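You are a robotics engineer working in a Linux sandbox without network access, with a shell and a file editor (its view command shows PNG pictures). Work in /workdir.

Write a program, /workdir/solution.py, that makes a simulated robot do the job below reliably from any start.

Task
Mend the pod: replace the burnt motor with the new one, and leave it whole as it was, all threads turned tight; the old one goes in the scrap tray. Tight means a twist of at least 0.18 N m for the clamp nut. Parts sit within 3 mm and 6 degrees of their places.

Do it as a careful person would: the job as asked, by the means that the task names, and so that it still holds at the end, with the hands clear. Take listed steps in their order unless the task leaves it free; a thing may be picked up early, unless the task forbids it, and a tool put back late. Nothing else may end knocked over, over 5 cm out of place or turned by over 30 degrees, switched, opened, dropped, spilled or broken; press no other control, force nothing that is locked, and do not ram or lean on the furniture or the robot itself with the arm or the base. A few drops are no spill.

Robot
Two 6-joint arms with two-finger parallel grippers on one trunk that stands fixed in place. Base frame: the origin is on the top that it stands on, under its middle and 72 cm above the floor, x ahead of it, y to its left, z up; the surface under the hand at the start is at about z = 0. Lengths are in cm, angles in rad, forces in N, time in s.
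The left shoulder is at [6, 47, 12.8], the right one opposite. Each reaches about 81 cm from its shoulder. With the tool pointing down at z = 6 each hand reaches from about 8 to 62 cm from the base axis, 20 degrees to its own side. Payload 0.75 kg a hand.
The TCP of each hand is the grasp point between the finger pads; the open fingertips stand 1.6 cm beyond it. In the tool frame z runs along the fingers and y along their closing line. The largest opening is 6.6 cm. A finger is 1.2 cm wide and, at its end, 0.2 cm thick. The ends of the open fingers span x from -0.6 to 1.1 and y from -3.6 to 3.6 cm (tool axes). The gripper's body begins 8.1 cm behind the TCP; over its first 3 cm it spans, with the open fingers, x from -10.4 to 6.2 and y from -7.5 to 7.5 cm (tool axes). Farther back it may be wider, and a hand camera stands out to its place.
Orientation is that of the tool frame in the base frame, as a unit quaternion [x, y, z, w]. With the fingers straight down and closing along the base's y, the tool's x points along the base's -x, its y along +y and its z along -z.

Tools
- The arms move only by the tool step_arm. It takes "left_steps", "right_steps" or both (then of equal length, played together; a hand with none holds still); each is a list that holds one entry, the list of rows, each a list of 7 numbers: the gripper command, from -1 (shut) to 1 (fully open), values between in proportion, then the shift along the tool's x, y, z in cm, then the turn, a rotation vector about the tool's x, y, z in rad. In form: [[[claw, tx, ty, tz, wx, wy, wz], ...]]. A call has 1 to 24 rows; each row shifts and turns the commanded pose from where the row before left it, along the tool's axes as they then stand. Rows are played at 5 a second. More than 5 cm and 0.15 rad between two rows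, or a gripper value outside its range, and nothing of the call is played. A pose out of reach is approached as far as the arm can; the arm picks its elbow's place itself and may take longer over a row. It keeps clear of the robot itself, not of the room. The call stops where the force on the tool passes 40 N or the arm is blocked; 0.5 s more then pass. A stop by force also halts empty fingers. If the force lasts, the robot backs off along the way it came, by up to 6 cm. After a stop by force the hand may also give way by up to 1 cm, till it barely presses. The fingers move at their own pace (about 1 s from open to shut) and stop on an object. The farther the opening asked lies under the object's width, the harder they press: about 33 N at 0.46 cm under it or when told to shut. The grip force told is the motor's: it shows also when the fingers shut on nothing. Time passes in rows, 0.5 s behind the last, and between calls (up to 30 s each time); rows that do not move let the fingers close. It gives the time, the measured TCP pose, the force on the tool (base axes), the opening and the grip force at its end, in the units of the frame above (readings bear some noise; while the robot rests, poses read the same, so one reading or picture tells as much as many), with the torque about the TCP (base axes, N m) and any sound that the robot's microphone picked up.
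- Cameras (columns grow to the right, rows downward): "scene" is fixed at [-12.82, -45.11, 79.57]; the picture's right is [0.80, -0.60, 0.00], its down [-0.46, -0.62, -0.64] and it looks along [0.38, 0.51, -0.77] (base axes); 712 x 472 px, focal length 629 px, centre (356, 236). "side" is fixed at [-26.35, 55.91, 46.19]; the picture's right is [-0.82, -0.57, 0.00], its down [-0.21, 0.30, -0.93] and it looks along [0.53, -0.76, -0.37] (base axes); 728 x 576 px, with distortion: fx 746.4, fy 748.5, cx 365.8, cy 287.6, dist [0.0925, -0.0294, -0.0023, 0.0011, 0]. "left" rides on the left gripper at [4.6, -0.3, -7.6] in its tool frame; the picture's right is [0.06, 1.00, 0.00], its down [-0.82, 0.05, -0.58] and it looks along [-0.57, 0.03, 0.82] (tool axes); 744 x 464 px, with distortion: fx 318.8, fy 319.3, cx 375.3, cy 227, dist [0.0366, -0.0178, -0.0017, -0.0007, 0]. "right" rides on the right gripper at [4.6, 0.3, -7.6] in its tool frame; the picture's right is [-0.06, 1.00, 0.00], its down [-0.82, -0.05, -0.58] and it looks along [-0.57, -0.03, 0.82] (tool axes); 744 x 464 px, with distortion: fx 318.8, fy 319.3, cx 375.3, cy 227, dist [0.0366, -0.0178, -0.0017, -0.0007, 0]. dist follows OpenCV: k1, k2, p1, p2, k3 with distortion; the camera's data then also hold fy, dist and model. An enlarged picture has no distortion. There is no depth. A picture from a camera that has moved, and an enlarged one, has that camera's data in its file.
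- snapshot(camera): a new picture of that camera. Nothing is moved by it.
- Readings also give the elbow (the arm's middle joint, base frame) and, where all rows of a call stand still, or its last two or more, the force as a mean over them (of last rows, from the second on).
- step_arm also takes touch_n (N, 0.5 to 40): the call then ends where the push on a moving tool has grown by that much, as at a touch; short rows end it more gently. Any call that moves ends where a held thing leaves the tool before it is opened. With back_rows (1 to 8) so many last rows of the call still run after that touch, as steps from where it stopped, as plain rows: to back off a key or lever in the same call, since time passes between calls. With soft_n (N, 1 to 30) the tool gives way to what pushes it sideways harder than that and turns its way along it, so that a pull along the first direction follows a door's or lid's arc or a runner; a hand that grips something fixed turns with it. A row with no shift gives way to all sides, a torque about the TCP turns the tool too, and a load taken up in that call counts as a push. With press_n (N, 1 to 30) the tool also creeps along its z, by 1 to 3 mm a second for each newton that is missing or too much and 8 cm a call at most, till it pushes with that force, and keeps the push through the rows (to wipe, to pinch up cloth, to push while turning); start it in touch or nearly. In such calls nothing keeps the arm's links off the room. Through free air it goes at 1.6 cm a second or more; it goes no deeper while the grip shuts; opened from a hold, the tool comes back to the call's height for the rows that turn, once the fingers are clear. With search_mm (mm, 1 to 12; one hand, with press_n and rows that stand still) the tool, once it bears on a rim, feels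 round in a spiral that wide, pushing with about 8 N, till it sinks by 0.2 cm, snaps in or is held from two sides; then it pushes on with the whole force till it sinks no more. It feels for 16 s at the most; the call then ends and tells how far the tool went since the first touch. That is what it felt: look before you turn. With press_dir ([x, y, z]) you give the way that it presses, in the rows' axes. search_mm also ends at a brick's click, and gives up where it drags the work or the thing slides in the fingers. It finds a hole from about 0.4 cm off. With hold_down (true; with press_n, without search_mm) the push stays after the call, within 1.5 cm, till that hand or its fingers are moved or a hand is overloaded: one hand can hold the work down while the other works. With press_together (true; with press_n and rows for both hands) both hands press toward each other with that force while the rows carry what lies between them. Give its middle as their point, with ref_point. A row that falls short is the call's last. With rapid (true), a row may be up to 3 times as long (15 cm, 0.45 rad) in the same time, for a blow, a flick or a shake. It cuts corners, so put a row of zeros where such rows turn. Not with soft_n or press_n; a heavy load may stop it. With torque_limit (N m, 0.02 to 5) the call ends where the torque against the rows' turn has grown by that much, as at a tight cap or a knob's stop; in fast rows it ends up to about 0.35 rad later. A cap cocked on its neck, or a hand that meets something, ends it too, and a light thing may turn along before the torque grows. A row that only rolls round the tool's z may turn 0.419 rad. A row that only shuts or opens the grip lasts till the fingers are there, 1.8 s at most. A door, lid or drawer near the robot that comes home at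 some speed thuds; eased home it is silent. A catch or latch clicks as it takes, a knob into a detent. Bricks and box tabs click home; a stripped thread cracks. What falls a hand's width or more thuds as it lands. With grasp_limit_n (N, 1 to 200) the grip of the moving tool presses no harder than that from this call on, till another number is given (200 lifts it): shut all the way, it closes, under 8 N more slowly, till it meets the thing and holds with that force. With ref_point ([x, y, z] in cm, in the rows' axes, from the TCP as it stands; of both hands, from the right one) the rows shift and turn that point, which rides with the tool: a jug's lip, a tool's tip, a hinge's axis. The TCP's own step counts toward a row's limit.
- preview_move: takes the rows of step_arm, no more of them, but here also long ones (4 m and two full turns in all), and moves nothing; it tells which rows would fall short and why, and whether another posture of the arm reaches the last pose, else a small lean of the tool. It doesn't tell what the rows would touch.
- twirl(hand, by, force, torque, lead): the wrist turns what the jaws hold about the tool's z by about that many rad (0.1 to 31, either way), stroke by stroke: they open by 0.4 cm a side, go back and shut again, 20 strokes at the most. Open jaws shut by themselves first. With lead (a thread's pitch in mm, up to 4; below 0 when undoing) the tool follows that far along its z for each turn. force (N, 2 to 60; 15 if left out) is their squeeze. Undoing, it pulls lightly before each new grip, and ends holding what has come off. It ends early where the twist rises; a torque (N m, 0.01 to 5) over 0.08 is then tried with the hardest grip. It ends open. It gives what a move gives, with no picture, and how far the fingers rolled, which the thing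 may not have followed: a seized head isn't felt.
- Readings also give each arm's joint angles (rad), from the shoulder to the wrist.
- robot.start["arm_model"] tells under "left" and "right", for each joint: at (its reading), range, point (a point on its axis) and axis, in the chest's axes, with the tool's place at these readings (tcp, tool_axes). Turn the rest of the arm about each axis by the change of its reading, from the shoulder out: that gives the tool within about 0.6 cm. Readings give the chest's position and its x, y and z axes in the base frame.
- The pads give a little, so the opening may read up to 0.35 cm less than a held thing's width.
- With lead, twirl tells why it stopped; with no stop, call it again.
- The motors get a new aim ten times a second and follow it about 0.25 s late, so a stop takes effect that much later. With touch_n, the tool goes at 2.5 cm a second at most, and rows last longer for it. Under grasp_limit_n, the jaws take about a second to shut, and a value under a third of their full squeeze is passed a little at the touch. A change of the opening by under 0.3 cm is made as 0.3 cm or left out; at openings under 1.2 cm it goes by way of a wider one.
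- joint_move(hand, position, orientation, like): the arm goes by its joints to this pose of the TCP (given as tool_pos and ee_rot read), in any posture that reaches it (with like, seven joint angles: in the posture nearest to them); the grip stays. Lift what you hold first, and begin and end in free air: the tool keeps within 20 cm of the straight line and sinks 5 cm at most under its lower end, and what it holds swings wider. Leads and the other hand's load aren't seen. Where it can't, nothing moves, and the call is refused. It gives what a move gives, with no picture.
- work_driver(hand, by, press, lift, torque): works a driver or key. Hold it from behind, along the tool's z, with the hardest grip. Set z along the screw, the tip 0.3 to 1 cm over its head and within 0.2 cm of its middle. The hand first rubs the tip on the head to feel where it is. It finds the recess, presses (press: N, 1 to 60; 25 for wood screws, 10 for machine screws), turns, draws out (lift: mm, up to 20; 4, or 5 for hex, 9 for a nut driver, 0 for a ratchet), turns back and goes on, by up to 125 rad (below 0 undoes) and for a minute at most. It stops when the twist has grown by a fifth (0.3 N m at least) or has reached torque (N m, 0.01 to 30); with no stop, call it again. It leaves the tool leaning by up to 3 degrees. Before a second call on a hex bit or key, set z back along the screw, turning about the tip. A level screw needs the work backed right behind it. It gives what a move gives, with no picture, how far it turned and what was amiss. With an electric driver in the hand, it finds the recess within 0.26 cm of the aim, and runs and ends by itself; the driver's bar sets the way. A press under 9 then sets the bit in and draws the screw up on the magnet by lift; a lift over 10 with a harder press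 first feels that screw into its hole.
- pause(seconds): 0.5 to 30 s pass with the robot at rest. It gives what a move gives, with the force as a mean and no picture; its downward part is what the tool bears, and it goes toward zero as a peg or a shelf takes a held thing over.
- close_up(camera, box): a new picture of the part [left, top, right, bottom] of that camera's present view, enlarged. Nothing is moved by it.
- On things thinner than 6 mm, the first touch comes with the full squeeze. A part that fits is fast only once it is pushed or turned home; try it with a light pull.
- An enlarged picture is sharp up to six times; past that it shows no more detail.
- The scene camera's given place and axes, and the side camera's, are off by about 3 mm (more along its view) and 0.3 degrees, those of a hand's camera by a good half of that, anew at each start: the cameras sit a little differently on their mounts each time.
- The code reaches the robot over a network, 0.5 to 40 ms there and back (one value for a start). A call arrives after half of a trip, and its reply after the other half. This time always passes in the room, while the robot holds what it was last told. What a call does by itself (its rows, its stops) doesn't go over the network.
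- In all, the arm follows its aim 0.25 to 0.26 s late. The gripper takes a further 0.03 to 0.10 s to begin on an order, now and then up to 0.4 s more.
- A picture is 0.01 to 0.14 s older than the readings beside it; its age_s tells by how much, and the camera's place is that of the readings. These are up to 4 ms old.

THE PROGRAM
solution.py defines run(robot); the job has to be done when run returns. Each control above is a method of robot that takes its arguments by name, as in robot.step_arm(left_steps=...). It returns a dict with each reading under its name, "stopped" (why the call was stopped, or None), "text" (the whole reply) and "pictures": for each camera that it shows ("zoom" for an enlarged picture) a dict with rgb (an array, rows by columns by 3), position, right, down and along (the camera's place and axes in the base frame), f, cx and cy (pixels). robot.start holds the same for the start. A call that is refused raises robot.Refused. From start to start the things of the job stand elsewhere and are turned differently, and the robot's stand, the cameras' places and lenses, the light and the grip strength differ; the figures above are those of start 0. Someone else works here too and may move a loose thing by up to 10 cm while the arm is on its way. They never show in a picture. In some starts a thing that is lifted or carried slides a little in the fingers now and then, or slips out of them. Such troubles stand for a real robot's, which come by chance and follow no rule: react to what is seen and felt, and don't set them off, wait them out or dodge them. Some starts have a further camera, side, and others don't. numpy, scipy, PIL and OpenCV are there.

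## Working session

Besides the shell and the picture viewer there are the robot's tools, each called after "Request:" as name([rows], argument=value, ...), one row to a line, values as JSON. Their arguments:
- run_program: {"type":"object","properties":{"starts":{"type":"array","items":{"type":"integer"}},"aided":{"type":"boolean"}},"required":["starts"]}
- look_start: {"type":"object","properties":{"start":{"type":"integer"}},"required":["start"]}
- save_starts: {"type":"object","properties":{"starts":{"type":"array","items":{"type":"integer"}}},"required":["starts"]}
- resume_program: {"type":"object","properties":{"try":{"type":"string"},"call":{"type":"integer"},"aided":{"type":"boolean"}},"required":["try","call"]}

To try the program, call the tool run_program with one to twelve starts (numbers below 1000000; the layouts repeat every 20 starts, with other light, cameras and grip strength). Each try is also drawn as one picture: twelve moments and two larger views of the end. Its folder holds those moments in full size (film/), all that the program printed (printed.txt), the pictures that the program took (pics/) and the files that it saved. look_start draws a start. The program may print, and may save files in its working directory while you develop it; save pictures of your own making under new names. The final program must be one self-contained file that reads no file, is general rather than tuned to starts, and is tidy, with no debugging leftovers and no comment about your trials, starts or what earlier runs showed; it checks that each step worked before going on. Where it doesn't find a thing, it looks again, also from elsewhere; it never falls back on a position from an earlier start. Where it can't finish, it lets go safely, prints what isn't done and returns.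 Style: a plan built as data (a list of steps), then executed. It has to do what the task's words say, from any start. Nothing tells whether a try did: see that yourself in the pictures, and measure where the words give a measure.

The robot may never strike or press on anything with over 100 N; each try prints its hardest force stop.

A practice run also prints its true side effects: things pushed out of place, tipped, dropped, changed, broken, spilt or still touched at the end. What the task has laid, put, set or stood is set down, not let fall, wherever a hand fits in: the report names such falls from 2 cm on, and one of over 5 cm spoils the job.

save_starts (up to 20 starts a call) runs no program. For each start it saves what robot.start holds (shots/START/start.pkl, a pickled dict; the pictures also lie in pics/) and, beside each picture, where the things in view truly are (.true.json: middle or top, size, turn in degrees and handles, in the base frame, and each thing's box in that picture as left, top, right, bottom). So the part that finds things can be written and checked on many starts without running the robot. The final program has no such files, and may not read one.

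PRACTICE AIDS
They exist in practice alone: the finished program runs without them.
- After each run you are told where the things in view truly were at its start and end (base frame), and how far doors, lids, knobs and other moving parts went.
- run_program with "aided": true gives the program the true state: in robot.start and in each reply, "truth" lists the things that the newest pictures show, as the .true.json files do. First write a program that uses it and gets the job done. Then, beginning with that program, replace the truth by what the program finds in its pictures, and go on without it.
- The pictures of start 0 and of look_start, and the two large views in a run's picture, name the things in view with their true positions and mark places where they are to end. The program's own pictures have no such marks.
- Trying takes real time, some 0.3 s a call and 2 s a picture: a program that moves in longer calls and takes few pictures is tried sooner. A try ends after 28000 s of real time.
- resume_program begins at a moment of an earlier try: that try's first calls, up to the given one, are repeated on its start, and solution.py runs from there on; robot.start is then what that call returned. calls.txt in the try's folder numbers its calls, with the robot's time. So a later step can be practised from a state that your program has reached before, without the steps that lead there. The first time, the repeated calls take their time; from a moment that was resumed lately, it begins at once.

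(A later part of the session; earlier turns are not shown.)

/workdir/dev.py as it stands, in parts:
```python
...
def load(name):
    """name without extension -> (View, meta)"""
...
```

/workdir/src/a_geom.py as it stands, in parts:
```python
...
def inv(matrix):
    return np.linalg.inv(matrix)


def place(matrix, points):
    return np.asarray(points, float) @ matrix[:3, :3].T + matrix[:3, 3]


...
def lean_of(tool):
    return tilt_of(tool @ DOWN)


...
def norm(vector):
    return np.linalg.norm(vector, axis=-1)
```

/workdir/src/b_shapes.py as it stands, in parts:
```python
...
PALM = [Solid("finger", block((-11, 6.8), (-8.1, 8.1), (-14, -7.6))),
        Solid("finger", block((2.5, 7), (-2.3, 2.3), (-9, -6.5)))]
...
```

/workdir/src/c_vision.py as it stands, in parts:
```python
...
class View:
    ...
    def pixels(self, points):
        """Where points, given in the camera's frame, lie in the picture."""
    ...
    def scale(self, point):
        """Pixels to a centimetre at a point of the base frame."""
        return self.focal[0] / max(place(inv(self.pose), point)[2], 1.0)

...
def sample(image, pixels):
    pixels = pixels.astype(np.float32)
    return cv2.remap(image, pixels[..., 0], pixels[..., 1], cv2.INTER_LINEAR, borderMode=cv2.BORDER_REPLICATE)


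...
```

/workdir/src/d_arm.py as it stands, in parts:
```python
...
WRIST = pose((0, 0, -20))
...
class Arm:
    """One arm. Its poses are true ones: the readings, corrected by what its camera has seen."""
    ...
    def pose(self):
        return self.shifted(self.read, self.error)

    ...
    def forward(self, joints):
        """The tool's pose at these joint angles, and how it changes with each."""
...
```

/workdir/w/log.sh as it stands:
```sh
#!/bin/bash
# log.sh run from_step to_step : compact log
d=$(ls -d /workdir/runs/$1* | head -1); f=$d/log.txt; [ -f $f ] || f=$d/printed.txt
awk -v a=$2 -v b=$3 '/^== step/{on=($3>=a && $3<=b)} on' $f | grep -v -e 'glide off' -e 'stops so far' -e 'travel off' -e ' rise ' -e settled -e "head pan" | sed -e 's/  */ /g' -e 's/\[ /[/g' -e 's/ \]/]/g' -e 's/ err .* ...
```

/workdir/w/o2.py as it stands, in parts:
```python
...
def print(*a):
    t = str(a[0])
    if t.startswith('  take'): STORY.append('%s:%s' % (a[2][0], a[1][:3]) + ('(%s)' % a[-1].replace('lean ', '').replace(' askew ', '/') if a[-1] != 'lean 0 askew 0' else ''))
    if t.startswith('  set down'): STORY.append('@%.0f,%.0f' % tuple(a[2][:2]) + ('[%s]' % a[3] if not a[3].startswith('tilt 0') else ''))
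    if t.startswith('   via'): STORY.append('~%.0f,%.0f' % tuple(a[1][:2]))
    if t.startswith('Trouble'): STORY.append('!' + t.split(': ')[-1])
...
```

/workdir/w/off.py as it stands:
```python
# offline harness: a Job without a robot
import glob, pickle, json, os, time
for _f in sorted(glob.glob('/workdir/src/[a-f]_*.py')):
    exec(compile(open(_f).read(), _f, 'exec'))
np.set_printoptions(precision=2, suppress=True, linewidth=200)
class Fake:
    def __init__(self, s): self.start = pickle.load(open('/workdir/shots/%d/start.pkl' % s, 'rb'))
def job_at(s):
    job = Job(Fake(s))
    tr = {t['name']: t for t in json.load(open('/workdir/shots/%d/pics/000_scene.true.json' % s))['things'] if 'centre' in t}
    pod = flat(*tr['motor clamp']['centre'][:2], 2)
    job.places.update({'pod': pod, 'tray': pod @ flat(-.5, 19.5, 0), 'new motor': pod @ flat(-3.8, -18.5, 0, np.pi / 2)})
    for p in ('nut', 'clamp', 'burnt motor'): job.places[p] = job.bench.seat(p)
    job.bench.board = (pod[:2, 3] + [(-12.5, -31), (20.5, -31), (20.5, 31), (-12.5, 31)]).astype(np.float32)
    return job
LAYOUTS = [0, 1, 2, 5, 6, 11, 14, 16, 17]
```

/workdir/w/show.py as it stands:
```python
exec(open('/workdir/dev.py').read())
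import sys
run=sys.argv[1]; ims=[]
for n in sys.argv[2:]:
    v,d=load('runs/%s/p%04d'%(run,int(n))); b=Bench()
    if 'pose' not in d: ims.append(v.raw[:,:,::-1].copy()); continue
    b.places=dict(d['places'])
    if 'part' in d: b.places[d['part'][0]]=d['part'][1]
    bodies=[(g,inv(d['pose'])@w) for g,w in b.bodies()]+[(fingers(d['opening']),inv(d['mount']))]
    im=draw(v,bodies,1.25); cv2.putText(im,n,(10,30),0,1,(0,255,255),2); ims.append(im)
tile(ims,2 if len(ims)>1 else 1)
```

```bash
cd /workdir && sed -n 246,266p src/f_job.py && cat dev.py && python3 w/show.py 027_start145 260 263 362 384
```

```text
    # ---- handling parts

    def choose_grip(self, name, start, through):
        """An arm and a grip that take a part from a pose, and if asked right through to its destination; or None."""
        ends = [start, self.bench.destination(name, start)] if through else [start]
        things, options = self.bench.obstacles(name), []
        hands = {width: hand(width + 0.8) for width in {grip.width for grip in GRIPS[name]}}
        for grip in GRIPS[name]:
            tools, askew = [end @ grip.tool for end in ends], lean_of(grip.tool)
            if lean_of(tools[0]) > 0.8 or (through and (askew > 0.55 or abs(grip.tool[2, 1]) > 0.1)):
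                continue
            room = min(things.clearance(hands[grip.width], raised(tool, height, retreat(tool))) for tool in tools for height in (0, 2))
            tip = 0 if askew < 0.55 else next(map(tilt_of, rests(name, grip.tool, grip.width + 0.4)), np.pi)
            cost = (grip.cost - 3 * min(room, 0.3) + 10 * max(0.15 - room, 0) + 4 * max(lean_of(tools[0]) - 0.55, 0)
                    + 4 * tip + sum(norm(gap(tools[0], failed)[3:]) < 0.3 for failed in self.failed_grips))
            for arm in self.arms * bool(room > (0.15 if through else -0.2)):
                reach = max(arm.distance(tool @ WRIST) for tool in tools)
                effort = max(reach - 48, 0) / 8 + (arm not in self.busy) / 3 + norm(gap(arm.pose, tools[0])[3:]) / 20
                options.append((cost + effort, arm, grip))
        options.sort(key=lambda option: option[0])
        return next(((arm, grip) for _, arm, grip in options if all(arm.reaches(end @ grip.tool) for end in ends)), None)
import glob, pickle, json, os
for _f in sorted(glob.glob('/workdir/src/[a-e]_*.py')):
    exec(compile(open(_f).read(), _f, 'exec'))
np.set_printoptions(precision=3, suppress=True, linewidth=170)
def load(name):
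    """name without extension -> (View, meta)"""
    rgb = cv2.imread(name + '.png')[:, :, ::-1].copy()
    if os.path.exists(name + '.pkl'):
        d = pickle.load(open(name + '.pkl', 'rb')); pic = dict(d['pic'])
    else:
        d = {}; pic = json.load(open(name + '.json'))
    pic['rgb'] = rgb
    v = View(pic, d.get('cam')); v.raw = rgb
    return v, d
def tool_of(r, h):
    return pose(r[h + '_tool_pos'], Rotation.from_quat(r[h + '_ee_rot']).as_rotvec())
def draw(view, bodies, scale=1, img=None, unit=1.0, only=None):
    im = cv2.resize(view.raw[:, :, ::-1], None, fx=scale, fy=scale, interpolation=cv2.INTER_CUBIC) if img is None else img
    for i, (s, w) in enumerate(bodies):
        if only is not None and i not in only: continue
        o = Outline(view, s, w, bodies[:i] + bodies[i + 1:], 4.0 * unit)
        if not len(o.points): continue
        px = view.pixels(place(w, o.points))
        off, c = o.edges(view, px, round(3 * unit))
        for p, ok in zip(px, (np.abs(off) < 1.5 * unit) & (c > 0.2)):
            cv2.circle(im, tuple(np.round(((p + 0.5) * scale - 0.5) * 8).astype(int).tolist()), 8, (0, 255, 0) if ok else (255, 0, 255), -1, cv2.LINE_AA, 3)
    return im
def tile(ims, cols, name='w/t.png', scale=1.0):
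    h = max(i.shape[0] for i in ims); w = max(i.shape[1] for i in ims)
    ims = [cv2.copyMakeBorder(i, 0, h - i.shape[0], 0, w - i.shape[1], 0) for i in ims]
    while len(ims) % cols: ims.append(ims[0] * 0)
    im = np.vstack([np.hstack(ims[r:r + cols]) for r in range(0, len(ims), cols)])
    cv2.imwrite('/workdir/' + name, cv2.resize(im, None, fx=scale, fy=scale, interpolation=cv2.INTER_AREA) if scale != 1 else im)
def wire(view, bodies, scale=1, img=None, col=(0, 255, 255)):
    im = cv2.resize(view.raw[:, :, ::-1], None, fx=scale, fy=scale, interpolation=cv2.INTER_CUBIC) if img is None else img
    for solids, w in bodies:
        for s in solids:
            P = place(w, s.points)
            if P[:, 2].min() < 1: continue
            px = (view.pixels(P) + 0.5) * scale - 0.5
            cv2.polylines(im, [np.round(cv2.convexHull(px.astype(np.float32)) * 8).astype(np.int32)], True, col, 1, cv2.LINE_AA, 3)
    return im
```

View /workdir/w/t.png

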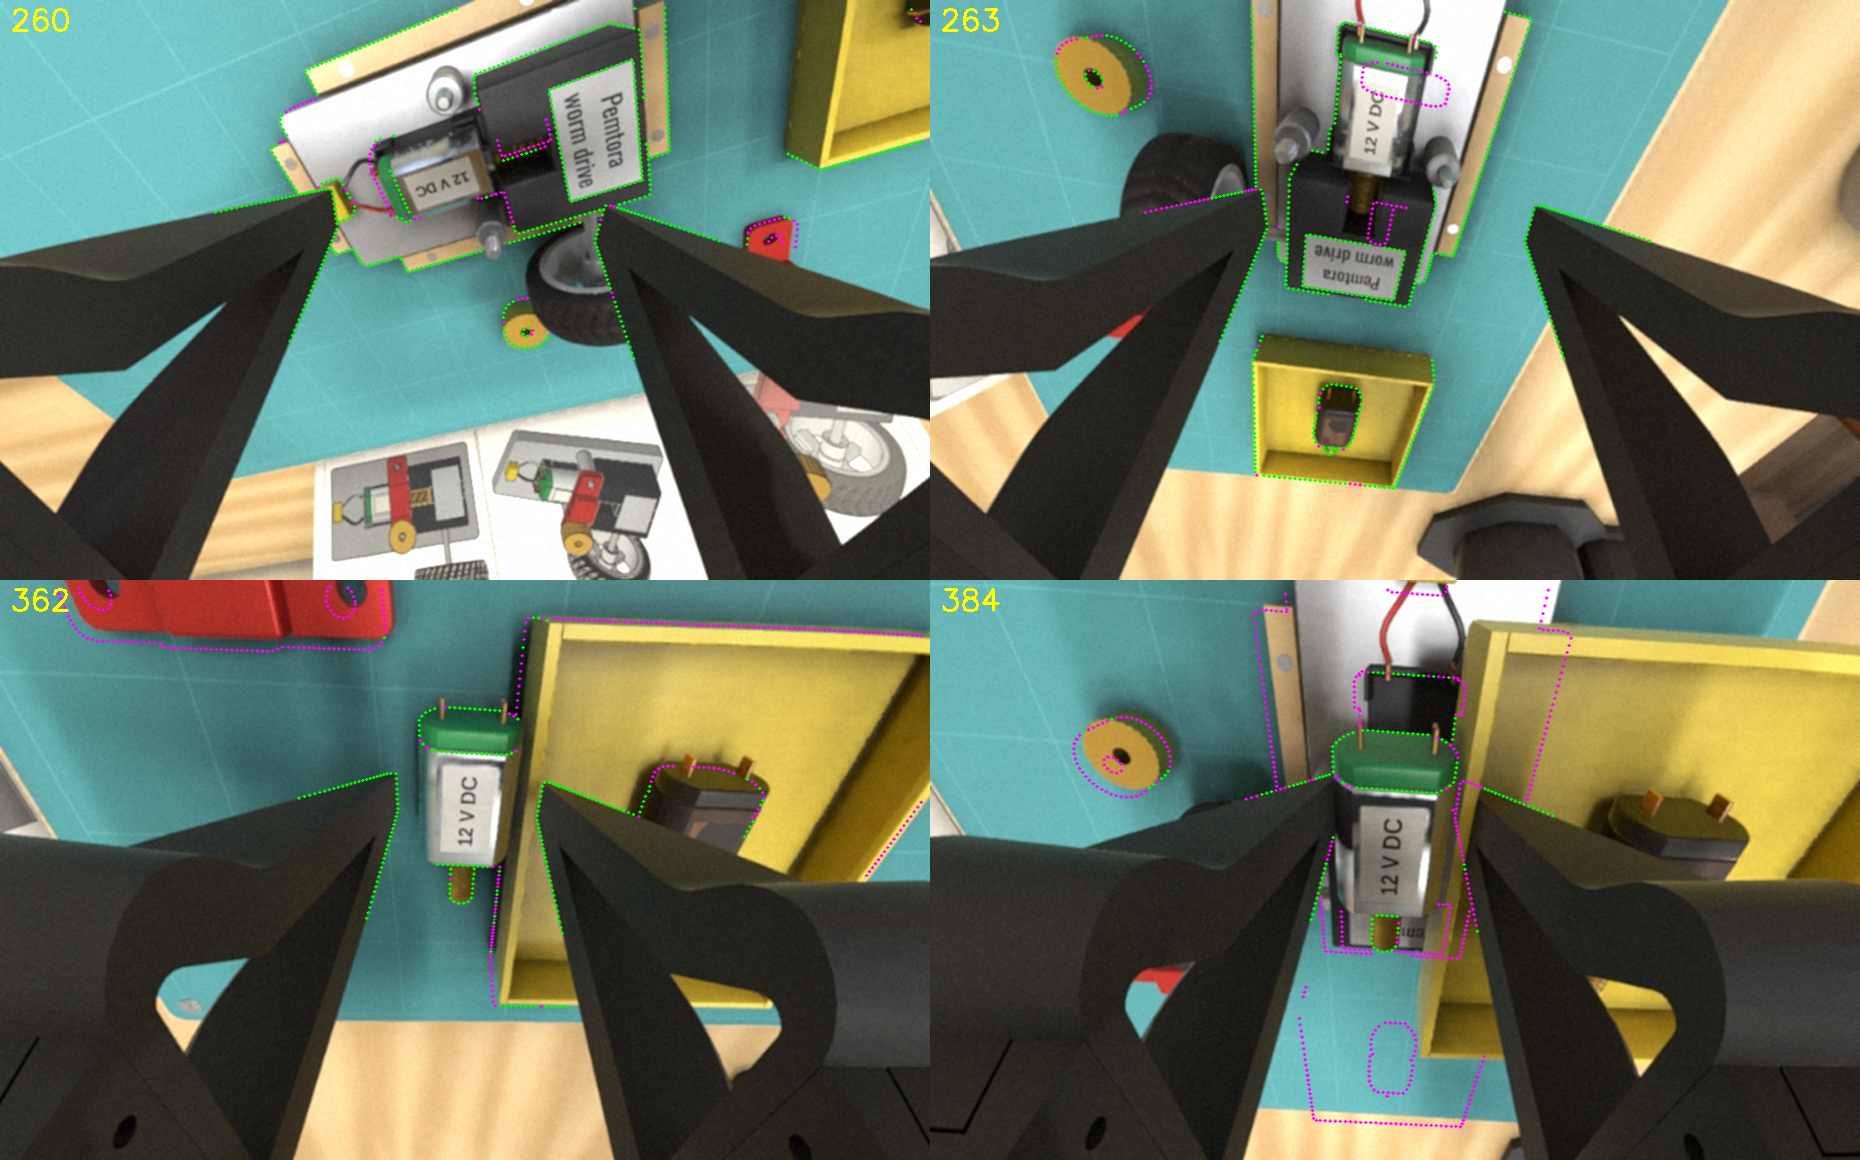

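```bash
cd /workdir && w/log.sh 027_start146 6 6 200 | grep -v -E "fallen" | cut -c1-170 | head -90
```

```text
== step 6 fit the clamp (call 347, 568 s, real 544 s)
 take clamp left width 2.0 cost 0.00 lean 1 askew 0
 look p358 l 0.00/0 tcp [11.47 15.88 5.19] yaw 0 w 2.81
 sight clamp 0.94/134 pod [10.92 15.97 0.01] [0.14 0.24 0.37] | true [11.1 15.9 0.7] yaw 1.0 tilt 0
 look p363 l 0.00/0 tcp [11.27 15.98 4.51] yaw 1 w 2.81
 sight clamp 0.93/139 pod [10.96 15.92 0.04] [0.2 0.38 0.21] | true [11.1 15.9 0.7] yaw 1.0 tilt 0
 via [12.5 -3.11 3.22]
 [377 step_arm] ['stopped in row 7 (left hand): the held thing left the tool; the commanded pose is now the measured one']
Trouble: fit the clamp: the clamp left the fingers
 SLIP clamp [11.25 10.08 3.03]
 look p390 l 0.00/0 tcp [11.25 10.1 11.23] yaw 1 w 6.6
 spot clamp left p390 ['0.17/21', '0.34/33', '0.28/30', '0.00/0']
 look p393 l 0.83/119 tcp [11.4 10.03 11.29] yaw 121 w 6.6
 spot clamp left p393 ['0.17/21', '0.34/33', '0.28/30', '0.00/0', '0.42/50', '0.41/28', '0.31/33', '0.09/5']
 look p397 l 0.82/200 tcp [11.41 9.97 11.22] yaw -119 w 6.6
 spot clamp left p397 ['0.17/21', '0.34/33', '0.28/30', '0.00/0', '0.42/50', '0.41/28', '0.31/33', '0.09/5', '0.59/35', '0.59/34', '0.13/14', '0.10/5']
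 LOCATE clamp [11.07 13.76 0.89] yaw -3 tilt 91 true [11.3 14.4 1.] yaw -10.0 tilt 90
 take clamp left width 1.4 cost 3.00 lean 1 askew 90
 look p400 l 0.00/0 tcp [10.59 14.44 5.1] yaw 177 w 2.25
 sight clamp 0.98/119 pod [11.16 13.67 0.99] [-91.63 2.14 -1.82] | true [11.3 14.4 1.] yaw -10.0 tilt 90
 look p404 l 0.00/0 tcp [10.81 14.48 5.04] yaw 177 w 2.25
 sight clamp 1.00/118 pod [11.19 13.7 0.98] [-91.74 2.17 -1.89] | true [11.3 14.4 1.] yaw -10.0 tilt 90
 set down clamp [-9.07 10.08 0.58] tilt 38 lean 52
 via [4.03 12.15 2.24]
 [422 step_arm] ["left hand out of reach, approached as far as the arm can: row 8 (row 8: the arm would meet the robot's body; short by 1.0 cm and 0.07 rad)"]
 look p423 l 1.00/56 tcp [-3.04 11.32 6.19] yaw 112 w 1.31
 sight clamp 0.97/137 pod [-2.75 10.88 4.99] [-47.51 26.64 -67.26] | true [-2.4 11.2 5.2] yaw -74.0 tilt 50
 [425 step_arm] ["left hand out of reach, approached as far as the arm can: row 4 (row 4: the arm would meet the robot's body; short by 0.3 cm and 0.017 rad)"]
Trouble: fit the clamp: the left hand is held down
Trouble: fit the clamp: the left hand is held down
Trouble: fit the clamp: the left hand is held down
Trouble: fit the clamp: the left hand is held down
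Trouble: fit the clamp: the left hand is held down
 [492 step_arm] ['stopped in row 3 (left hand): the force on the tool passed its limit at 50 N (the readings are from after the stop); the commanded pose is now the measu
Trouble: fit the clamp: the left hand met something
 look p505 l 0.68/160 tcp [-8.97 9.88 11.03] yaw -102 w 6.6
 spot clamp left p505 ['0.38/43', '0.96/26', '0.06/1']
 look p508 l 0.76/222 tcp [-8.84 10.35 11.14] yaw 17 w 6.6
 spot clamp left p509 ['0.38/43', '0.96/26', '0.06/1', '0.29/35', '0.52/32', '0.20/9', '0.21/4']
 look p513 l 0.00/0 tcp [-8.77 9.94 11.01] yaw 138 w 6.6
 spot clamp left p513 ['0.38/43', '0.96/26', '0.06/1', '0.29/35', '0.52/32', '0.20/9', '0.21/4', '0.40/41', '0.44/35', '0.25/27', '0.00/0']
 LOCATE clamp [-6.82 9.72 0.54] yaw -57 tilt 90 true [-6.3 10. 1.] yaw -62.0 tilt 90
 take clamp left width 1.4 cost 3.00 lean 4 askew 90
 look p517 l 0.77/162 tcp [-6.12 9.49 6.04] yaw -61 w 2.25
 sight clamp 1.00/111 pod [-6.85 9.62 0.84] [-80.28 48.17 -47.] | true [-6.3 10. 1.] yaw -62.0 tilt 90
 look p520 l 0.70/128 tcp [-6.17 9.77 5.14] yaw -61 w 2.25
 sight clamp 1.00/120 pod [-7.01 9.81 1.06] [-80.27 47.53 -47.26] | true [-6.3 10. 1.] yaw -62.0 tilt 90
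 set down clamp [10.95 16.02 0.6] tilt 39 lean 52
 look p543 l 0.00/0 tcp [10.72 16.51 3.32] yaw 164 w 1.31
 sight clamp 0.92/103 pod [11.05 15.55 1.78] [-8.83 -56.22 154.68] | true [11.4 15.1 2.1] yaw 167.0 tilt 37
 look p563 l 0.47/45 tcp [11.03 15.97 10.96] yaw -33 w 6.6
 spot clamp left p563 ['0.98/121', '0.99/110', '0.10/9', '0.00/0']
 LOCATE clamp [11.16 16.04 0.] yaw 167 tilt 0 true [11.5 16. 0.7] yaw 166.0 tilt 0
 take clamp left width 2.0 cost 0.00 lean 0 askew 0
 look p567 l 0.00/0 tcp [10.77 16.06 5.17] yaw 167 w 2.81
 sight clamp 0.90/130 pod [11.17 16.01 0.23] [1.44 -0.37 166.44] | true [11.5 16. 0.7] yaw 166.0 tilt 0
 look p570 l 0.00/0 tcp [10.79 16.1 4.67] yaw 166 w 2.81
 sight clamp 0.87/131 pod [11.18 16.01 0.24] [1.78 -0.59 166.4] | true [11.5 16. 0.7] yaw 166.0 tilt 0
 look p593 l 0.90/268 tcp [0.6 0.18 8.3] yaw 0 w 1.89
 sight clamp 0.92/130 pod [0.18 0.18 6.] [-0.85 0.3 -0.08] | true [0.1 0. 6.7] yaw 0.0 tilt 0
 look p595 l 0.86/256 tcp [0.38 0. 8.29] yaw 1 w 1.89
 sight clamp 0.94/133 pod [-0.07 -0.01 6.] [-1.23 0.85 0.36] | true [-0.1 -0.1 6.7] yaw 0.0 tilt 0
 look p598 l 0.89/256 tcp [0.42 -0.07 8.3] yaw 0 w 1.89
 sight clamp 0.91/129 pod [0. -0.03 6.] [0.16 0.13 -0.04] | true [0. -0.2 6.7] yaw 0.0 tilt 1
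 look p601 l 0.84/233 tcp [0.42 -0.12 7.59] yaw 0 w 1.89
 sight clamp 0.94/134 pod [0. -0.06 5.29] [0.49 0.08 -0.07] | true [0. -0.2 6.] yaw 0.0 tilt 1
 look p612 l 0.80/234 tcp [0.44 -0.11 5.93] yaw 0 w 1.89
 sight clamp 0.97/117 pod [0.03 -0.05 3.63] [0.65 -0.1 0.18] | true [0. -0.2 4.3] yaw 0.0 tilt 1
 look p614 l 0.76/229 tcp [0.36 -0.09 5.8] yaw 0 w 2.78
 sight clamp 0.95/138 pod [0.03 -0.06 3.61] [-0.02 -0.04 0.2] | true [0. -0.2 4.3] yaw 0.0 tilt 0
```

```bash
cd /workdir && for s in 142 146 154; do echo == $s; awk '/^== step 8/{on=1} on' runs/027_start$s/log.txt | grep -v -e "stops so far" -e "head pan" | cut -c1-260 | head -9; done
```

```text
== 142
== step 8 tighten the clamp nut (call 592, 857 s, real 728 s)
  [593 step_arm] ['stopped in row 3 (right hand): the held thing left the tool; the commanded pose is now the measured one']
Trouble: tighten the clamp nut: the right hand met something
      glide off [-0.05  0.06 -0.46] behind -0.05 lag [ -3.   -19.86  -5.     0.     1.    -5.  ] [ 0.1  0.6 -0.4]
      glide off [-0.05  0.06 -0.43] behind 0.17 lag [ -3.   -19.74 -10.31  -1.62   8.98  -5.22] [ 0.9  3.2 -1.7]
      glide off [-0.09  0.09 -0.22] behind 0.21 lag [ -3.   -21.61  -9.61  -2.3    9.97  -5.45] [ 0.  -0.2 -2.7]
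      glide off [-0.06  0.07 -0.04] behind 0.25 lag [ -3.   -22.28 -11.33  -5.    12.4   -5.65] [ 0.2  1.  -1.4]
   rise 1.69 [ 0.2  0.5 -2. ]
   travel off [-0.11 -0.08 -0.18]
== 146
== step 8 tighten the clamp nut (call 759, 1230 s, real 980 s)
      glide off [-0.02  0.02 -0.86] behind 0.00 lag [  9.   -18.3   -6.    14.54   2.    17.  ] [ 3.   1.2 -3.6]
      glide off [-0.02  0.02 -0.84] behind 0.23 lag [  8.99 -20.8  -10.73  14.61   9.23  17.24] [ 2.   3.3 -5.5]
      glide off [-0.02  0.06 -0.76] behind 0.40 lag [  8.98 -23.3  -11.47  14.68  12.46  15.49] [ 1.4  2.6 -4.9]
  [763 step_arm] ['stopped in row 2 (left hand): the held thing left the tool; the commanded pose is now the measured one']
Trouble: tighten the clamp nut: the left hand met something
      glide off [ 0.04  0.   -0.29] behind -0.12 lag [ -2.   -18.29  -3.     1.    -3.     3.  ] [-1.5  1.8 -3.1]
      glide off [ 0.06 -0.04 -0.08] behind -0.08 lag [ -2.   -20.76  -0.77   1.05  -2.76   3.16] [-0.2  1.4 -2.3]
      glide off [ 0.04 -0.02 -0.04] behind -0.00 lag [ -2.   -21.94  -3.06   1.71   1.12   3.23] [ 0.   0.9 -2.1]
== 154
== step 8 tighten the clamp nut (call 504, 756 s, real 831 s)
  [505 step_arm] ['stopped in row 3 (left hand): the held thing left the tool; the commanded pose is now the measured one']
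Trouble: tighten the clamp nut: the left hand met something
      glide off [ 0.04  0.15 -0.63] behind -0.03 lag [  2.   -19.08  -6.     0.    -2.    -3.  ] [-1.   1.2 -2. ]
      glide off [ 0.03  0.05 -0.38] behind -0.03 lag [  2.01 -19.25  -3.06   2.5   -4.36  -3.36] [-0.6  2.1 -1.9]
      glide off [ 0.01  0.11 -0.28] behind 0.12 lag [  2.01 -21.41  -6.12   2.41  -2.15  -3.71] [-1.4  2.1 -2.6]
      glide off [ 0.03  0.02 -0.18] behind 0.27 lag [  2.02 -23.57  -7.19   3.78   0.87  -4.07] [ 0.3 -1.6 -1.4]
      glide off [ 0.07  0.02 -0.06] behind 0.33 lag [  2.02 -25.09  -7.75   3.72   2.95  -4.32] [-0.2  0.5 -2.4]
   rise 1.6 [ 0.4  0.  -3.3]
```

```bash
cd /workdir && for s in 142 154; do echo == $s; awk '/^== step 7/{on=1} /^== step 8/{on=0} on' runs/027_start$s/log.txt | grep -v -e "stops so far" -e "head pan" -e "glide off" | sed -e 's/  */ /g' | cut -c1-220 | tail -12; done; grep -A1 -E "^59[0-4] " runs/027_start142/calls.log | cut -c1-330
```

```text
== 142
 sight nut 0.85/55 moved [-0. 0.01 -0.08] [-0.27 0.14 -0.12] in pod [2.8 0.01 4.37] [-0.27 0.14 -0.12] | true [2.8 0. 5.2] yaw 83.0 tilt 0
 stroke False 2.892 [-0.01 0.05 -0.1 ] [1.5 2.5 5. ] [-0.24 0.03 0.03] 2.52
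 look p577 r 0.79/285 tcp [2.72 0.07 6.92] yaw -129 err [-0.03 0.44 -0.08] [-0.2 0.78 -0.62] w 3.4
 sight nut 0.86/57 moved [ 0. 0. -0.06] [-0.27 0.15 0.01] in pod [2.8 0. 4.31] [-0.27 0.15 0.01] | true [2.8 0. 5.1] yaw 114.0 tilt 0
 stroke False 2.89 [-0.06 -0.01 0.05] [ 0.9 1.9 -0.6] [ 0.02 -0.02 -0.01] 2.5
 look p585 r 0.79/276 tcp [ 2.78 -0. 6.95] yaw -128 err [-0.03 0.48 -0.09] [-0.27 0.94 -0.44] w 3.5
 sight nut 0.86/56 moved [-0.02 -0.01 -0.15] [-0.15 0.15 0.09] in pod [ 2.78 -0.01 4.16] [-0.15 0.15 0.09] | true [2.8 0. 5. ] yaw 142.0 tilt 0
 stroke False 2.894 [-0.02 0.04 0.09] [-0.3 0.6 -0.7] [ 0.04 -0.02 0.03] 2.52
 look p590 r 0.80/278 tcp [2.79 0. 6.99] yaw -128 err [-0.04 0.45 -0.06] [-0.2 0.91 -0.13] w 3.42
 sight nut 0.94/60 moved [-0.03 -0.02 -0.09] [-0.16 0.15 0.01] in pod [ 2.77 -0.02 4.07] [-0.16 0.15 0.01] | true [2.8 0. 4.9] yaw -47.0 tilt 0
 [592 step_arm] ['stopped in row 8 (right hand): the torque grew by the amount asked; the commanded pose is now the measured one']
 stroke True -0.834 [ 0.33 -0.65 0.14] [ 0.5 -1.5 3.9] [-0.14 0.07 0. ] 2.3
== 154
 sight nut 0.74/43 moved [-0.02 -0.02 -0.09] [0.11 0.05 0.03] in pod [ 2.78 -0.02 4.59] [0.11 0.05 0.03] | true [ 2.8 -0.1 5.3] yaw 100.0 tilt 0
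 stroke False 2.887 [ 0.05 -0.01 0.04] [-1.2 1. 0.2] [0.23 0.03 0.03] 2.54
 look p483 l 0.84/202 tcp [ 2.86 -0.19 7.15] yaw 102 err [-0.57 -1.23 -0.25] [-0.62 -3.89 -2.45] w 3.46
 sight nut 0.76/44 moved [-0.01 -0.02 -0.07] [-0. -0. -0.03] in pod [ 2.79 -0.02 4.52] [-0. -0. -0.03] | true [ 2.8 -0.1 5.2] yaw 128.0 tilt 0
 stroke False 2.894 [-0.01 0.1 -0.16] [ 0.4 -1.1 2.1] [ 0.05 -0.04 0.03] 2.5
 look p492 l 0.93/207 tcp [ 2.81 -0.12 7.05] yaw 102 err [-0.51 -1.33 -0.28] [-0.34 -3.59 -2.39] w 3.4
 sight nut 0.76/45 moved [-0.01 -0.02 -0.14] [0.06 0.05 0.04] in pod [ 2.79 -0.02 4.38] [0.06 0.05 0.04] | true [2.8 0. 5.1] yaw 161.0 tilt 0
 stroke False 2.88 [-0. 0.08 -0.02] [-0.6 -0.2 0.5] [ 0.06 -0.04 0.03] 2.5
 look p499 l 0.86/205 tcp [2.75 0.11 6.85] yaw 101 err [-0.54 -1.33 -0.28] [-0.41 -3.72 -2.74] w 3.4
 sight nut 0.79/50 moved [-0.01 -0.01 -0.08] [ 0.2 0.02 -0.01] in pod [ 2.79 -0.01 4.3 ] [ 0.2 0.02 -0.01] | true [2.8 0. 5. ] yaw 190.0 tilt 0
 [504 step_arm] ['stopped in row 20 (left hand): the torque grew by the amount asked; the commanded pose is now the measured one']
 stroke True 2.147 [ 0.89 -0. 0.35] [ 2.5 -1.8 -2.3] [-0.19 -0.09 -0.01] 1.75
590 snapshot {'camera': 'right'}
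591 step_arm {'right_steps': '2 rows g-1.00 sum [0. 0. 0. 0. 0. 0.]', 'grasp_limit_n': 12}
      t853.2 p[26.56, -0.9, 9.05] F[0.8, 2.9, 3.9] T[-0.12, 0.09, 0.0] w2.52 g9.6 q[1.157, 0.548, 0.0, 1.232, -0.012, 1.34, -2.897] stop=None []
592 step_arm {'right_steps': '20 rows g-1.00 sum [0.  0.  0.  0.  0.  5.8]', 'torque_limit': 0.12}
      t856.7 p[26.89, -1.54, 9.09] F[0.5, -1.5, 3.9] T[-0.14, 0.07, 0.0] w2.3 g8.3 q[1.148, 0.548, 0.0, 1.232, -0.019, 1.363, -0.834] stop=stopped in row 8 (right hand): the torque grew by the amount asked; the commanded pose is now the measured one ['stopped in row 8 (right hand): the torque grew by the amount asked; the comman
593 step_arm {'right_steps': '3 rows g-1.00 sum [ 0.18  0.18 -1.25  0.   -0.   -0.  ]'}
      t858.7 p[27.26, -2.19, 9.18] F[-1.1, -1.9, -1.8] T[0.02, -0.06, -0.01] w0.46 g0.4 q[1.14, 0.548, 0.0, 1.23, -0.03, 1.388, -0.841] stop=stopped in row 3 (right hand): the held thing left the tool; the commanded pose is now the measured one ['stopped in row 3 (right hand): the held thing left the tool; the commanded pose is 
594 step_arm {'right_steps': '2 rows g-0.59 sum [0. 0. 0. 0. 0. 0.]', 'grasp_limit_n': 200}
      t859.8 p[27.25, -2.11, 9.16] F[0.0, -1.5, 0.2] T[0.02, -0.04, 0.03] w1.36 g0.0 q[1.141, 0.548, 0.0, 1.23, -0.031, 1.382, -0.84] stop=None []
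```

```bash
cd /workdir && grep -A1 -E "^(42[0-9]|49[0-3]) " runs/027_start146/calls.log | cut -c1-250; grep -h -o "out of reach.*" runs/*/log.txt runs/*/printed.txt 2>/dev/null | sed -e 's/[0-9.]\+/N/g' | cut -c1-150 | sort | uniq -c | sort -rn | head
```

```text
420 step_arm {'left_steps': '7 rows g-1.00 sum [-0.06 -0.01 -1.22  0.   -0.01 -0.  ]'}
      t698.5 p[39.62, 23.65, 5.71] F[-0.2, 0.8, -4.4] T[-0.08, -0.11, -0.01] w1.31 g32.9 q[0.597, 0.29, 0.0, 1.772, 0.021, 1.072, -2.548] stop=None []
421 step_arm {'left_steps': '13 rows g-1.00 sum [-5.51  3.71 -3.76  0.38  0.35  0.73]'}
      t701.6 p[32.91, 21.33, 8.55] F[2.8, -4.4, -0.6] T[0.11, 0.05, 0.06] w1.31 g32.7 q[1.012, 0.108, 0.0, 2.016, -0.574, 1.021, -2.555] stop=None []
422 step_arm {'left_steps': '12 rows g-1.00 sum [-4.51 12.55 -5.28  0.38  0.32  0.74]'}
      t703.8 p[25.77, 20.46, 8.07] F[1.8, -3.8, -1.9] T[-0.05, 0.07, -0.03] w1.31 g33.1 q[1.337, 0.068, 0.0, 2.196, -0.827, 1.096, -2.477] stop=None ["left hand out of reach, approached as far as the arm can: row 8 (row 8: the arm would meet the robo
423 snapshot {'camera': 'left'}
424 step_arm {'left_steps': '24 rows g-1.00 sum [-0.77  3.92 -1.27  0.13  0.12  0.2 ]'}
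      t709.3 p[25.78, 20.61, 8.1] F[0.6, -3.0, -2.0] T[-0.02, 0.01, 0.02] w1.31 g32.7 q[1.337, 0.065, 0.0, 2.201, -0.831, 1.098, -2.475] stop=None []
425 step_arm {'left_steps': '15 rows g-1.00 sum [ 0.2   2.76 -1.16  0.08  0.11  0.14]'}
      t710.7 p[25.78, 20.62, 8.11] F[1.0, -3.7, -2.4] T[-0.05, 0.05, 0.03] w1.31 g33.0 q[1.337, 0.065, 0.0, 2.201, -0.831, 1.098, -2.475] stop=None ["left hand out of reach, approached as far as the arm can: row 4 (row 4: the arm would meet the robot
426 step_arm {'left_steps': '24 rows g-1.00 sum [-0.64  3.99 -1.28  0.13  0.12  0.2 ]'}
      t716.0 p[25.78, 20.7, 8.26] F[0.1, -0.7, -0.9] T[-0.08, 0.02, -0.04] w1.31 g33.3 q[1.34, 0.063, 0.0, 2.201, -0.834, 1.105, -2.473] stop=None []
427 step_arm {'left_steps': '15 rows g-1.00 sum [ 0.26  2.78 -1.16  0.08  0.11  0.13]'}
      t719.5 p[25.78, 20.71, 8.29] F[-0.1, -1.6, -1.7] T[-0.05, 0.06, -0.02] w1.31 g33.2 q[1.34, 0.061, 0.0, 2.201, -0.834, 1.107, -2.473] stop=None []
428 step_arm {'left_steps': '24 rows g-1.00 sum [-0.55  4.03 -1.19  0.12  0.12  0.2 ]'}
      t724.9 p[25.7, 20.86, 8.35] F[1.3, -1.3, -2.1] T[-0.09, 0.0, -0.08] w1.31 g32.2 q[1.34, 0.059, 0.0, 2.201, -0.827, 1.115, -2.473] stop=None []
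429 step_arm {'left_steps': '16 rows g-1.00 sum [ 0.21  2.86 -1.16  0.08  0.11  0.14]'}
      t728.6 p[25.71, 20.85, 8.39] F[0.3, -1.1, -2.1] T[-0.05, 0.02, -0.03] w1.31 g33.1 q[1.34, 0.059, 0.0, 2.199, -0.827, 1.115, -2.473] stop=None []
--
490 step_arm {'left_steps': '4 rows g-0.33 sum [-0.09  0.13 -0.25 -0.01 -0.01 -0.01]'}
      t836.2 p[24.13, 15.18, 4.26] F[0.8, 0.1, -3.3] T[-0.11, 0.02, -0.05] w2.21 g0.1 q[1.262, 0.106, 0.0, 2.182, -0.611, 0.724, -2.834] stop=None []
491 step_arm {'left_steps': '12 rows g-0.33 sum [-0.13 -0.11  1.47  0.   -0.   -0.  ]'}
      t839.1 p[24.28, 14.6, 4.25] F[-9.1, 2.6, 4.8] T[0.11, 0.02, 0.06] w2.14 g0.1 q[1.258, 0.11, 0.0, 2.182, -0.621, 0.693, -2.824] stop=None []
492 step_arm {'left_steps': '3 rows g-0.33 sum [ 1.73 -0.68  0.19  0.03  0.08  0.01]'}
      t840.3 p[24.22, 14.08, 4.16] F[0.4, -4.3, 2.2] T[-0.14, -0.13, -0.15] w2.23 g0.5 q[1.267, 0.112, 0.0, 2.192, -0.665, 0.66, -2.777] stop=stopped in row 3 (left hand): the force on the tool passed its limit at 50 N (the readings are from after th
493 step_arm {'left_steps': '3 rows g-0.33 sum [ 0.45 -0.24 -0.57  0.    0.02 -0.01]'}
      t841.5 p[24.17, 14.35, 4.17] F[-0.3, -1.1, -1.7] T[0.05, -0.05, 0.07] w2.21 g0.0 q[1.267, 0.112, 0.0, 2.187, -0.648, 0.679, -2.793] stop=None ['stops so far: 1, the hardest at 50 N']
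      6 out of reach, approached as far as the arm can: row N (row N: joint N at its end (N is at the shoulder); short by N cm and N rad)']
      3 out of reach, approached as far as the arm can: row N (row N: the arm would meet the robot's body; short by N cm and N rad)"]
```

```bash
cd /workdir && python3 - <<'E'
exec(open('dev.py').read())
d=pickle.load(open(glob.glob('shots/6/start.pkl')[0],'rb'))
m=d['arm_model']['left']
for k in ('at','range','point','axis'): print(k, np.round(m[k],2).tolist())
print(m['tcp'])
ims=[cv2.imread(f) for f in sorted(glob.glob('runs/027_start146/film/*.png'))]
print(len(ims), sorted(glob.glob('runs/027_start146/film/*.png')))
E
```

```text
at [0.67, -0.03, 0.0, 1.47, -0.0, 1.71, 0.67]
range [[-3.05, 3.05], [-1.82, 1.22], [0.0, 0.0], [0.03, 3.11], [-3.05, 3.05], [-1.83, 2.2], [-3.05, 3.05]]
point [[6.0, 47.0, -4.8], [6.0, 47.0, 0.0], [6.0, 47.0, 0.0], [10.05, 43.79, 30.15], [25.61, 31.48, 32.68], [33.39, 25.32, 33.94], [33.29, 25.4, 23.47]]
axis [[0.0, 0.0, -1.0], [0.62, 0.78, 0.0], [0.0, 0.0, 0.0], [0.62, 0.78, 0.0], [-0.78, 0.62, -0.13], [0.62, 0.78, 0.0], [0.01, -0.01, 1.0]]
[33.21, 25.47, 13.97]
12 ['runs/027_start146/film/00_0s.png', 'runs/027_start146/film/01_21s.png', 'runs/027_start146/film/02_72s.png', 'runs/027_start146/film/03_109s.png', 'runs/027_start146/film/04_174s.png', 'runs/027_start146/film/05_261s.png', 'runs/027_start146/film/06_457s.png', 'runs/027_start146/film/07_630s.png', 'runs/027_start146/film/08_792s.png', 'runs/027_start146/film/09_924s.png', 'runs/027_start146/film/10_1140s.png', 'runs/027_start146/film/11_1281s.png']
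```

```bash
cd /workdir && sed -n 1,200p w/o2.py; grep -l "meet the robot's body" runs/*/log.txt runs/*/printed.txt 2>/dev/null; python3 - <<'E'
exec(open('dev.py').read())
d=pickle.load(open(glob.glob('shots/6/start.pkl')[0],'rb'))
class R: start=d
a=Arm(R,'left')
for q in ([1.337,0.068,2.196,-0.827,1.096,-2.477],[1.267,0.112,2.192,-0.665,0.66,-2.777]):
    T=a.forward(np.array(q)*a.senses)[0]
    print(T[:3,3], np.degrees(lean_of(T)), 'wrist',(T@WRIST)[:3,3], norm((T@WRIST)[:2,3]))
    P=place(T,PALM[0].points); print(P.round(1), norm(P[:,:2]).round(1))
E
```

```text
# kinematic dry run of the plan with random displacements
exec(open('/workdir/w/off.py').read())
import sys, builtins
MODE = sys.argv[3] if len(sys.argv) > 3 else 'move'
STORY = []
def print(*a):
    t = str(a[0])
    if t.startswith('  take'): STORY.append('%s:%s' % (a[2][0], a[1][:3]) + ('(%s)' % a[-1].replace('lean ', '').replace(' askew ', '/') if a[-1] != 'lean 0 askew 0' else ''))
    if t.startswith('  set down'): STORY.append('@%.0f,%.0f' % tuple(a[2][:2]) + ('[%s]' % a[3] if not a[3].startswith('tilt 0') else ''))
    if t.startswith('   via'): STORY.append('~%.0f,%.0f' % tuple(a[1][:2]))
    if t.startswith('Trouble'): STORY.append('!' + t.split(': ')[-1])
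def follow(self, poses):
    path = self.postures(poses); self.joints = self.aim = path[-1]; self.read = poses[-1]; self.trace += [p[2, 3] for p in poses] if self.held else []
Arm.trace = []
Arm.follow = follow
Arm.settle = lambda self, goal, *a, **k: self.move(goal)
def glide(self, goal, point=FINGERTIPS, push=8, way=UP):
    self.postures([goal])
    if self.held and goal[2, 3] < self.pose[2, 3]: goal = raised(goal, 0.8 if push == 9 else 1.5)
    self.move(goal); return True
Arm.glide = glide
def grip(self, opening, force=200):
    self.opening = opening or self.opening - 0.9; self.claw = 0 if opening else -1
Arm.grip = grip
def roll(self, to, **k):
    to = np.clip(to, -2.95, 2.95); self.read = self.read @ pose(turn=(0, 0, to - self.joints[5])); self.joints = np.r_[self.joints[:5], to]; self.aim = self.joints; return False
Arm.roll = roll
Arm.calibrate = lambda self: setattr(self, 'calibrated', True)
def look(self, arm):
    if arm.held: self.places[arm.held] = arm.pose @ arm.load
Job.look = look
def sight(self, arm, name, guess, slack):
    self.look(arm); self.places[name] = arm.pose @ arm.load if guess is None else guess; return True
Job.sight = sight
def topple(name, w):
    """the face that a part falls onto"""
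    pts = np.concatenate([s.points for s in SHAPES[name]]); com = np.array({'nut': (0, 0, .75), 'clamp': (0, 0, .5)}.get(name, (0, -.6, 1.1)))
    R = Rotation.from_matrix(w[:3, :3]); height = lambda R: -R.apply(pts - com)[:, 2].min()
    for step in (0.03, 0.01, 0.003):
        for _ in range(200):
            best = min((Rotation.from_rotvec(step * np.array((np.cos(a), np.sin(a), 0))) * R for a in np.arange(0, 6.28, 0.1309)), key=height)
            if height(best) >= height(R) - 1e-6: break
            R = best
    r = resting(name, pose(turn=R.as_rotvec())); r[:2, 3] = place(w, com)[:2] - R.apply(com)[:2]
    return r
def locate(self, name):
    for _ in self.circle(name, self.places[name]): break
    if tilt_of(self.places[name]) > 0.1: self.places[name] = usual(name, topple(name, self.places[name]), self.places[name])
    self.missing.discard(name)
Job.locate = locate
def disturb(job, name, rng):
    shape = Cluster([(SHAPES[name], np.eye(4))]); things = Cluster(job.bench.bodies(name)[1:])
    for _ in range(100):
        a, r = rng.uniform(0, 6.28), rng.uniform(5, 10)
        w = pose((r * np.cos(a), r * np.sin(a), 0)) @ job.places[name] @ flat(0, 0, 0, rng.normal() * 0.15)
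        if MODE == 'fall': w = usual(name, topple(name, pose(w[:3, 3], Rotation.random(random_state=rng.integers(1e9)).as_rotvec())), w)
        if min(map(job.bench.inset, place(w, shape.points))) > 0 and things.clearance(shape, w) > 1.0:
            job.places[name] = w; STORY.append('<%s %.0f,%.0f t%.0f>' % (name[:3], *(w[:2, 3] - job.places['pod'][:2, 3]), np.degrees(tilt_of(w)))); return
Fake.Refused = KeyboardInterrupt
def dry(s, seed):
    job = job_at(s); STORY.clear(); rng = np.random.default_rng(seed * 100 + s); Arm.trace.clear(); t0 = time.time()
    arm = job.go_to_stud(); arm.move(job.over_stud(arm)); arm.roll(-2.9); arm.grip(0)
    arm.held, arm.load = 'nut', inv(arm.pose) @ job.places['nut']; job.rise(arm); arm.roll(0); job.look(arm)
    ok = True
    for step, name in ((Job.put_aside, 'nut'), (Job.put_aside, 'clamp'), (Job.scrap, 'burnt motor'), (Job.fit, 'new motor'), (Job.fit, 'clamp'), (Job.insert, 'nut')):
        if seed and step in (Job.fit, Job.insert): disturb(job, name, rng)
        ok = ok and job.attempt(name, step, name)
    builtins.print(s, seed, 'OK' if ok else 'FAIL', job.places['pod'][:2, 3], ' '.join(STORY)[:600], 'top %.1f' % max(Arm.trace), '%.0fs' % (time.time() - t0), flush=True)
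if __name__ == '__main__':
  for seed in range(int(sys.argv[1]), int(sys.argv[2])):
    for s in LAYOUTS: dry(s, seed)
runs/024_start0/log.txt
runs/027_start146/log.txt
runs/009_start0/printed.txt
[25.769 20.496  8.059] 40.93976137088747 wrist [13.197 16.796 23.167] 21.360748150945483
[[18.3 30.8 22.9]
 [22.3 32.  18.1]
 [ 7.3 25.3 12.4]
 [11.3 26.5  7.6]
 [25.  14.4 24.5]
 [29.1 15.6 19.7]
 [14.   8.9 14. ]
 [18.1 10.1  9.1]] [35.8 39.  26.3 28.8 28.9 33.  16.6 20.7]
[24.245 14.147  4.134] 27.4512372296362 wrist [15.446 16.901 21.882] 22.896046878616772
[[23.9 28.4 17.6]
 [26.8 27.5 11.9]
 [ 9.5 25.1 10.9]
 [12.3 24.2  5.2]
 [26.1 11.1 21.3]
 [28.9 10.2 15.6]
 [11.7  7.8 14.7]
 [14.5  7.   9. ]] [37.1 38.4 26.9 27.2 28.4 30.7 14.1 16.1]
```

View /workdir/runs/027_start146/film/08_792s.png

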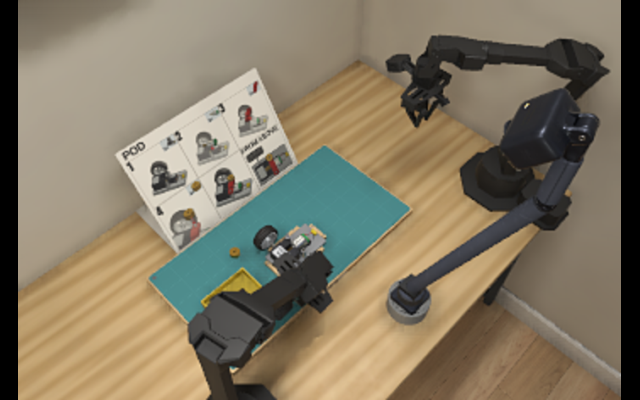

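```bash
cd /workdir && cat > w/l1.py <<'E'
exec(open('/workdir/dev.py').read())
import sys
def print_measure(view, where):
    grid = np.array([[(x, y, 2.22) for y in np.linspace(-1.6, 0.4, 41)] for x in np.linspace(-0.2, 0.2, 5)])
    b = sample(view.tones, view.pixels(place(inv(view.pose) @ where, grid)))[..., 0]
    d = np.diff(b, axis=1)
    return np.abs(d).sum(1).mean(), np.minimum(np.maximum(d,0).sum(1), np.maximum(-d,0).sum(1)).mean(), np.median(np.abs(d))*40
rows=[]; ims=[]
for f in sorted(glob.glob('runs/02[5-9]*/p*.pkl')):
    d=pickle.load(open(f,'rb'))
    if d.get('part',[0])[0]!='new motor': continue
    v,d=load(f[:-4]); v.pose=d['pose']; w=d['part'][1]
    if w[2,2]<0: w=w@pose((0,0,2.2),(0,np.pi,0))
    to=v.pose[:3,3]-w[:3,3]
    rows.append((f,v.scale(w[:3,3]),to@w[:3,2]/norm(to),*print_measure(v,w)))
R=np.array([r[1:] for r in rows]); print(len(R)); print(np.percentile(R,[0,1,5,50,95,100],axis=0))
for r in sorted(rows,key=lambda r:r[4])[:8]: print(r[0],np.round(r[1:],2))
E
python3 w/l1.py; for s in 141 154; do grep -B8 -A6 "no hand can get" runs/027_start$s/log.txt | grep -v -e fallen -e "glide off" -e "travel off" | sed -e 's/  */ /g' | cut -c1-200; echo; done
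```

```text
278
[[21.93   0.528  0.102  0.025  0.055]
 [22.113  0.551  0.188  0.048  0.136]
 [23.015  0.571  1.314  0.616  1.063]
 [27.942  0.789  3.045  1.459  2.226]
 [29.51   0.893  4.62   2.262  3.21 ]
 [32.481  0.994  4.951  2.404  3.762]]
runs/027_start145/p0446.pkl [29.41  0.73  0.26  0.02  0.16]
runs/027_start140/p0302.pkl [23.7   0.88  0.1   0.04  0.05]
runs/027_start145/p0461.pkl [29.32  0.71  0.15  0.04  0.12]
runs/027_start145/p0449.pkl [29.27  0.71  0.24  0.05  0.13]
runs/027_start145/p0451.pkl [29.33  0.71  0.19  0.05  0.14]
runs/027_start145/p0418.pkl [24.83  0.8   0.19  0.06  0.14]
runs/027_start145/p0422.pkl [25.19  0.82  0.24  0.06  0.16]
runs/026_start102/p0214.pkl [22.38  0.87  0.2   0.08  0.17]
 LOCATE burnt motor [-2.53 16.14 3.36] yaw -58 tilt 77 true [-0.7 16.6 1.8] yaw -6.0 tilt 16
Trouble: lay the burnt motor in the scrap tray: no hand can get at the burnt motor
 look p355 l 0.93/334 tcp [-2.53 16.4 10.68] yaw -57 err [ 0.04 -0.88 0.15] [-0.98 0.74 -3.1 ] w 6.59
 spot burnt motor left p358 ['0.28/19', '0.22/18', '0.46/37', '0.55/16', '0.24/17', '0.56/22', '0.00/0', '0.41/14']
 look p361 l 0.00/0 tcp [-2.63 15.95 11.19] yaw 64 err [ 0.04 -0.88 0.15] [-0.98 0.74 -3.1 ] w 6.59
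 spot burnt motor left p363 ['0.28/19', '0.22/18', '0.46/37', '0.55/16', '0.24/17', '0.56/22', '0.00/0', '0.41/14', '0.35/22', '0.23/22', '0.63/49', '0.25/23', '0.17/14', '0.00/0', '0.39/22', '0.00/0'

 LOCATE new motor [ 1.06 -0.58 2.92] yaw -0 tilt 108 true [ 0. -0.5 2.5] yaw 0.0 tilt 0
Trouble: fit the new motor: no hand can get at the new motor
 look p290 l 0.89/318 tcp [ 0.98 -0.61 10.86] yaw -68 err [-0.49 -1.52 -0.31] [-0.35 -3.42 -2.2 ] w 6.59
 spot new motor left p290 ['0.14/10', '0.21/8', '0.44/21', '0.20/14', '0.00/0', '0.45/21', '0.26/11', '0.49/26', '0.65/37']
 look p293 l 0.93/313 tcp [ 1.26 -0.7 10.96] yaw 53 err [-0.49 -1.45 -0.28] [-0.28 -3.53 -2.13] w 6.59
 spot new motor left p294 ['0.14/10', '0.21/8', '0.44/21', '0.20/14', '0.00/0', '0.45/21', '0.26/11', '0.49/26', '0.65/37', '0.30/17', '0.54/13', '0.62/16', '0.00/0', '0.32/9', '0.63/17', '0.18/7', '0
```

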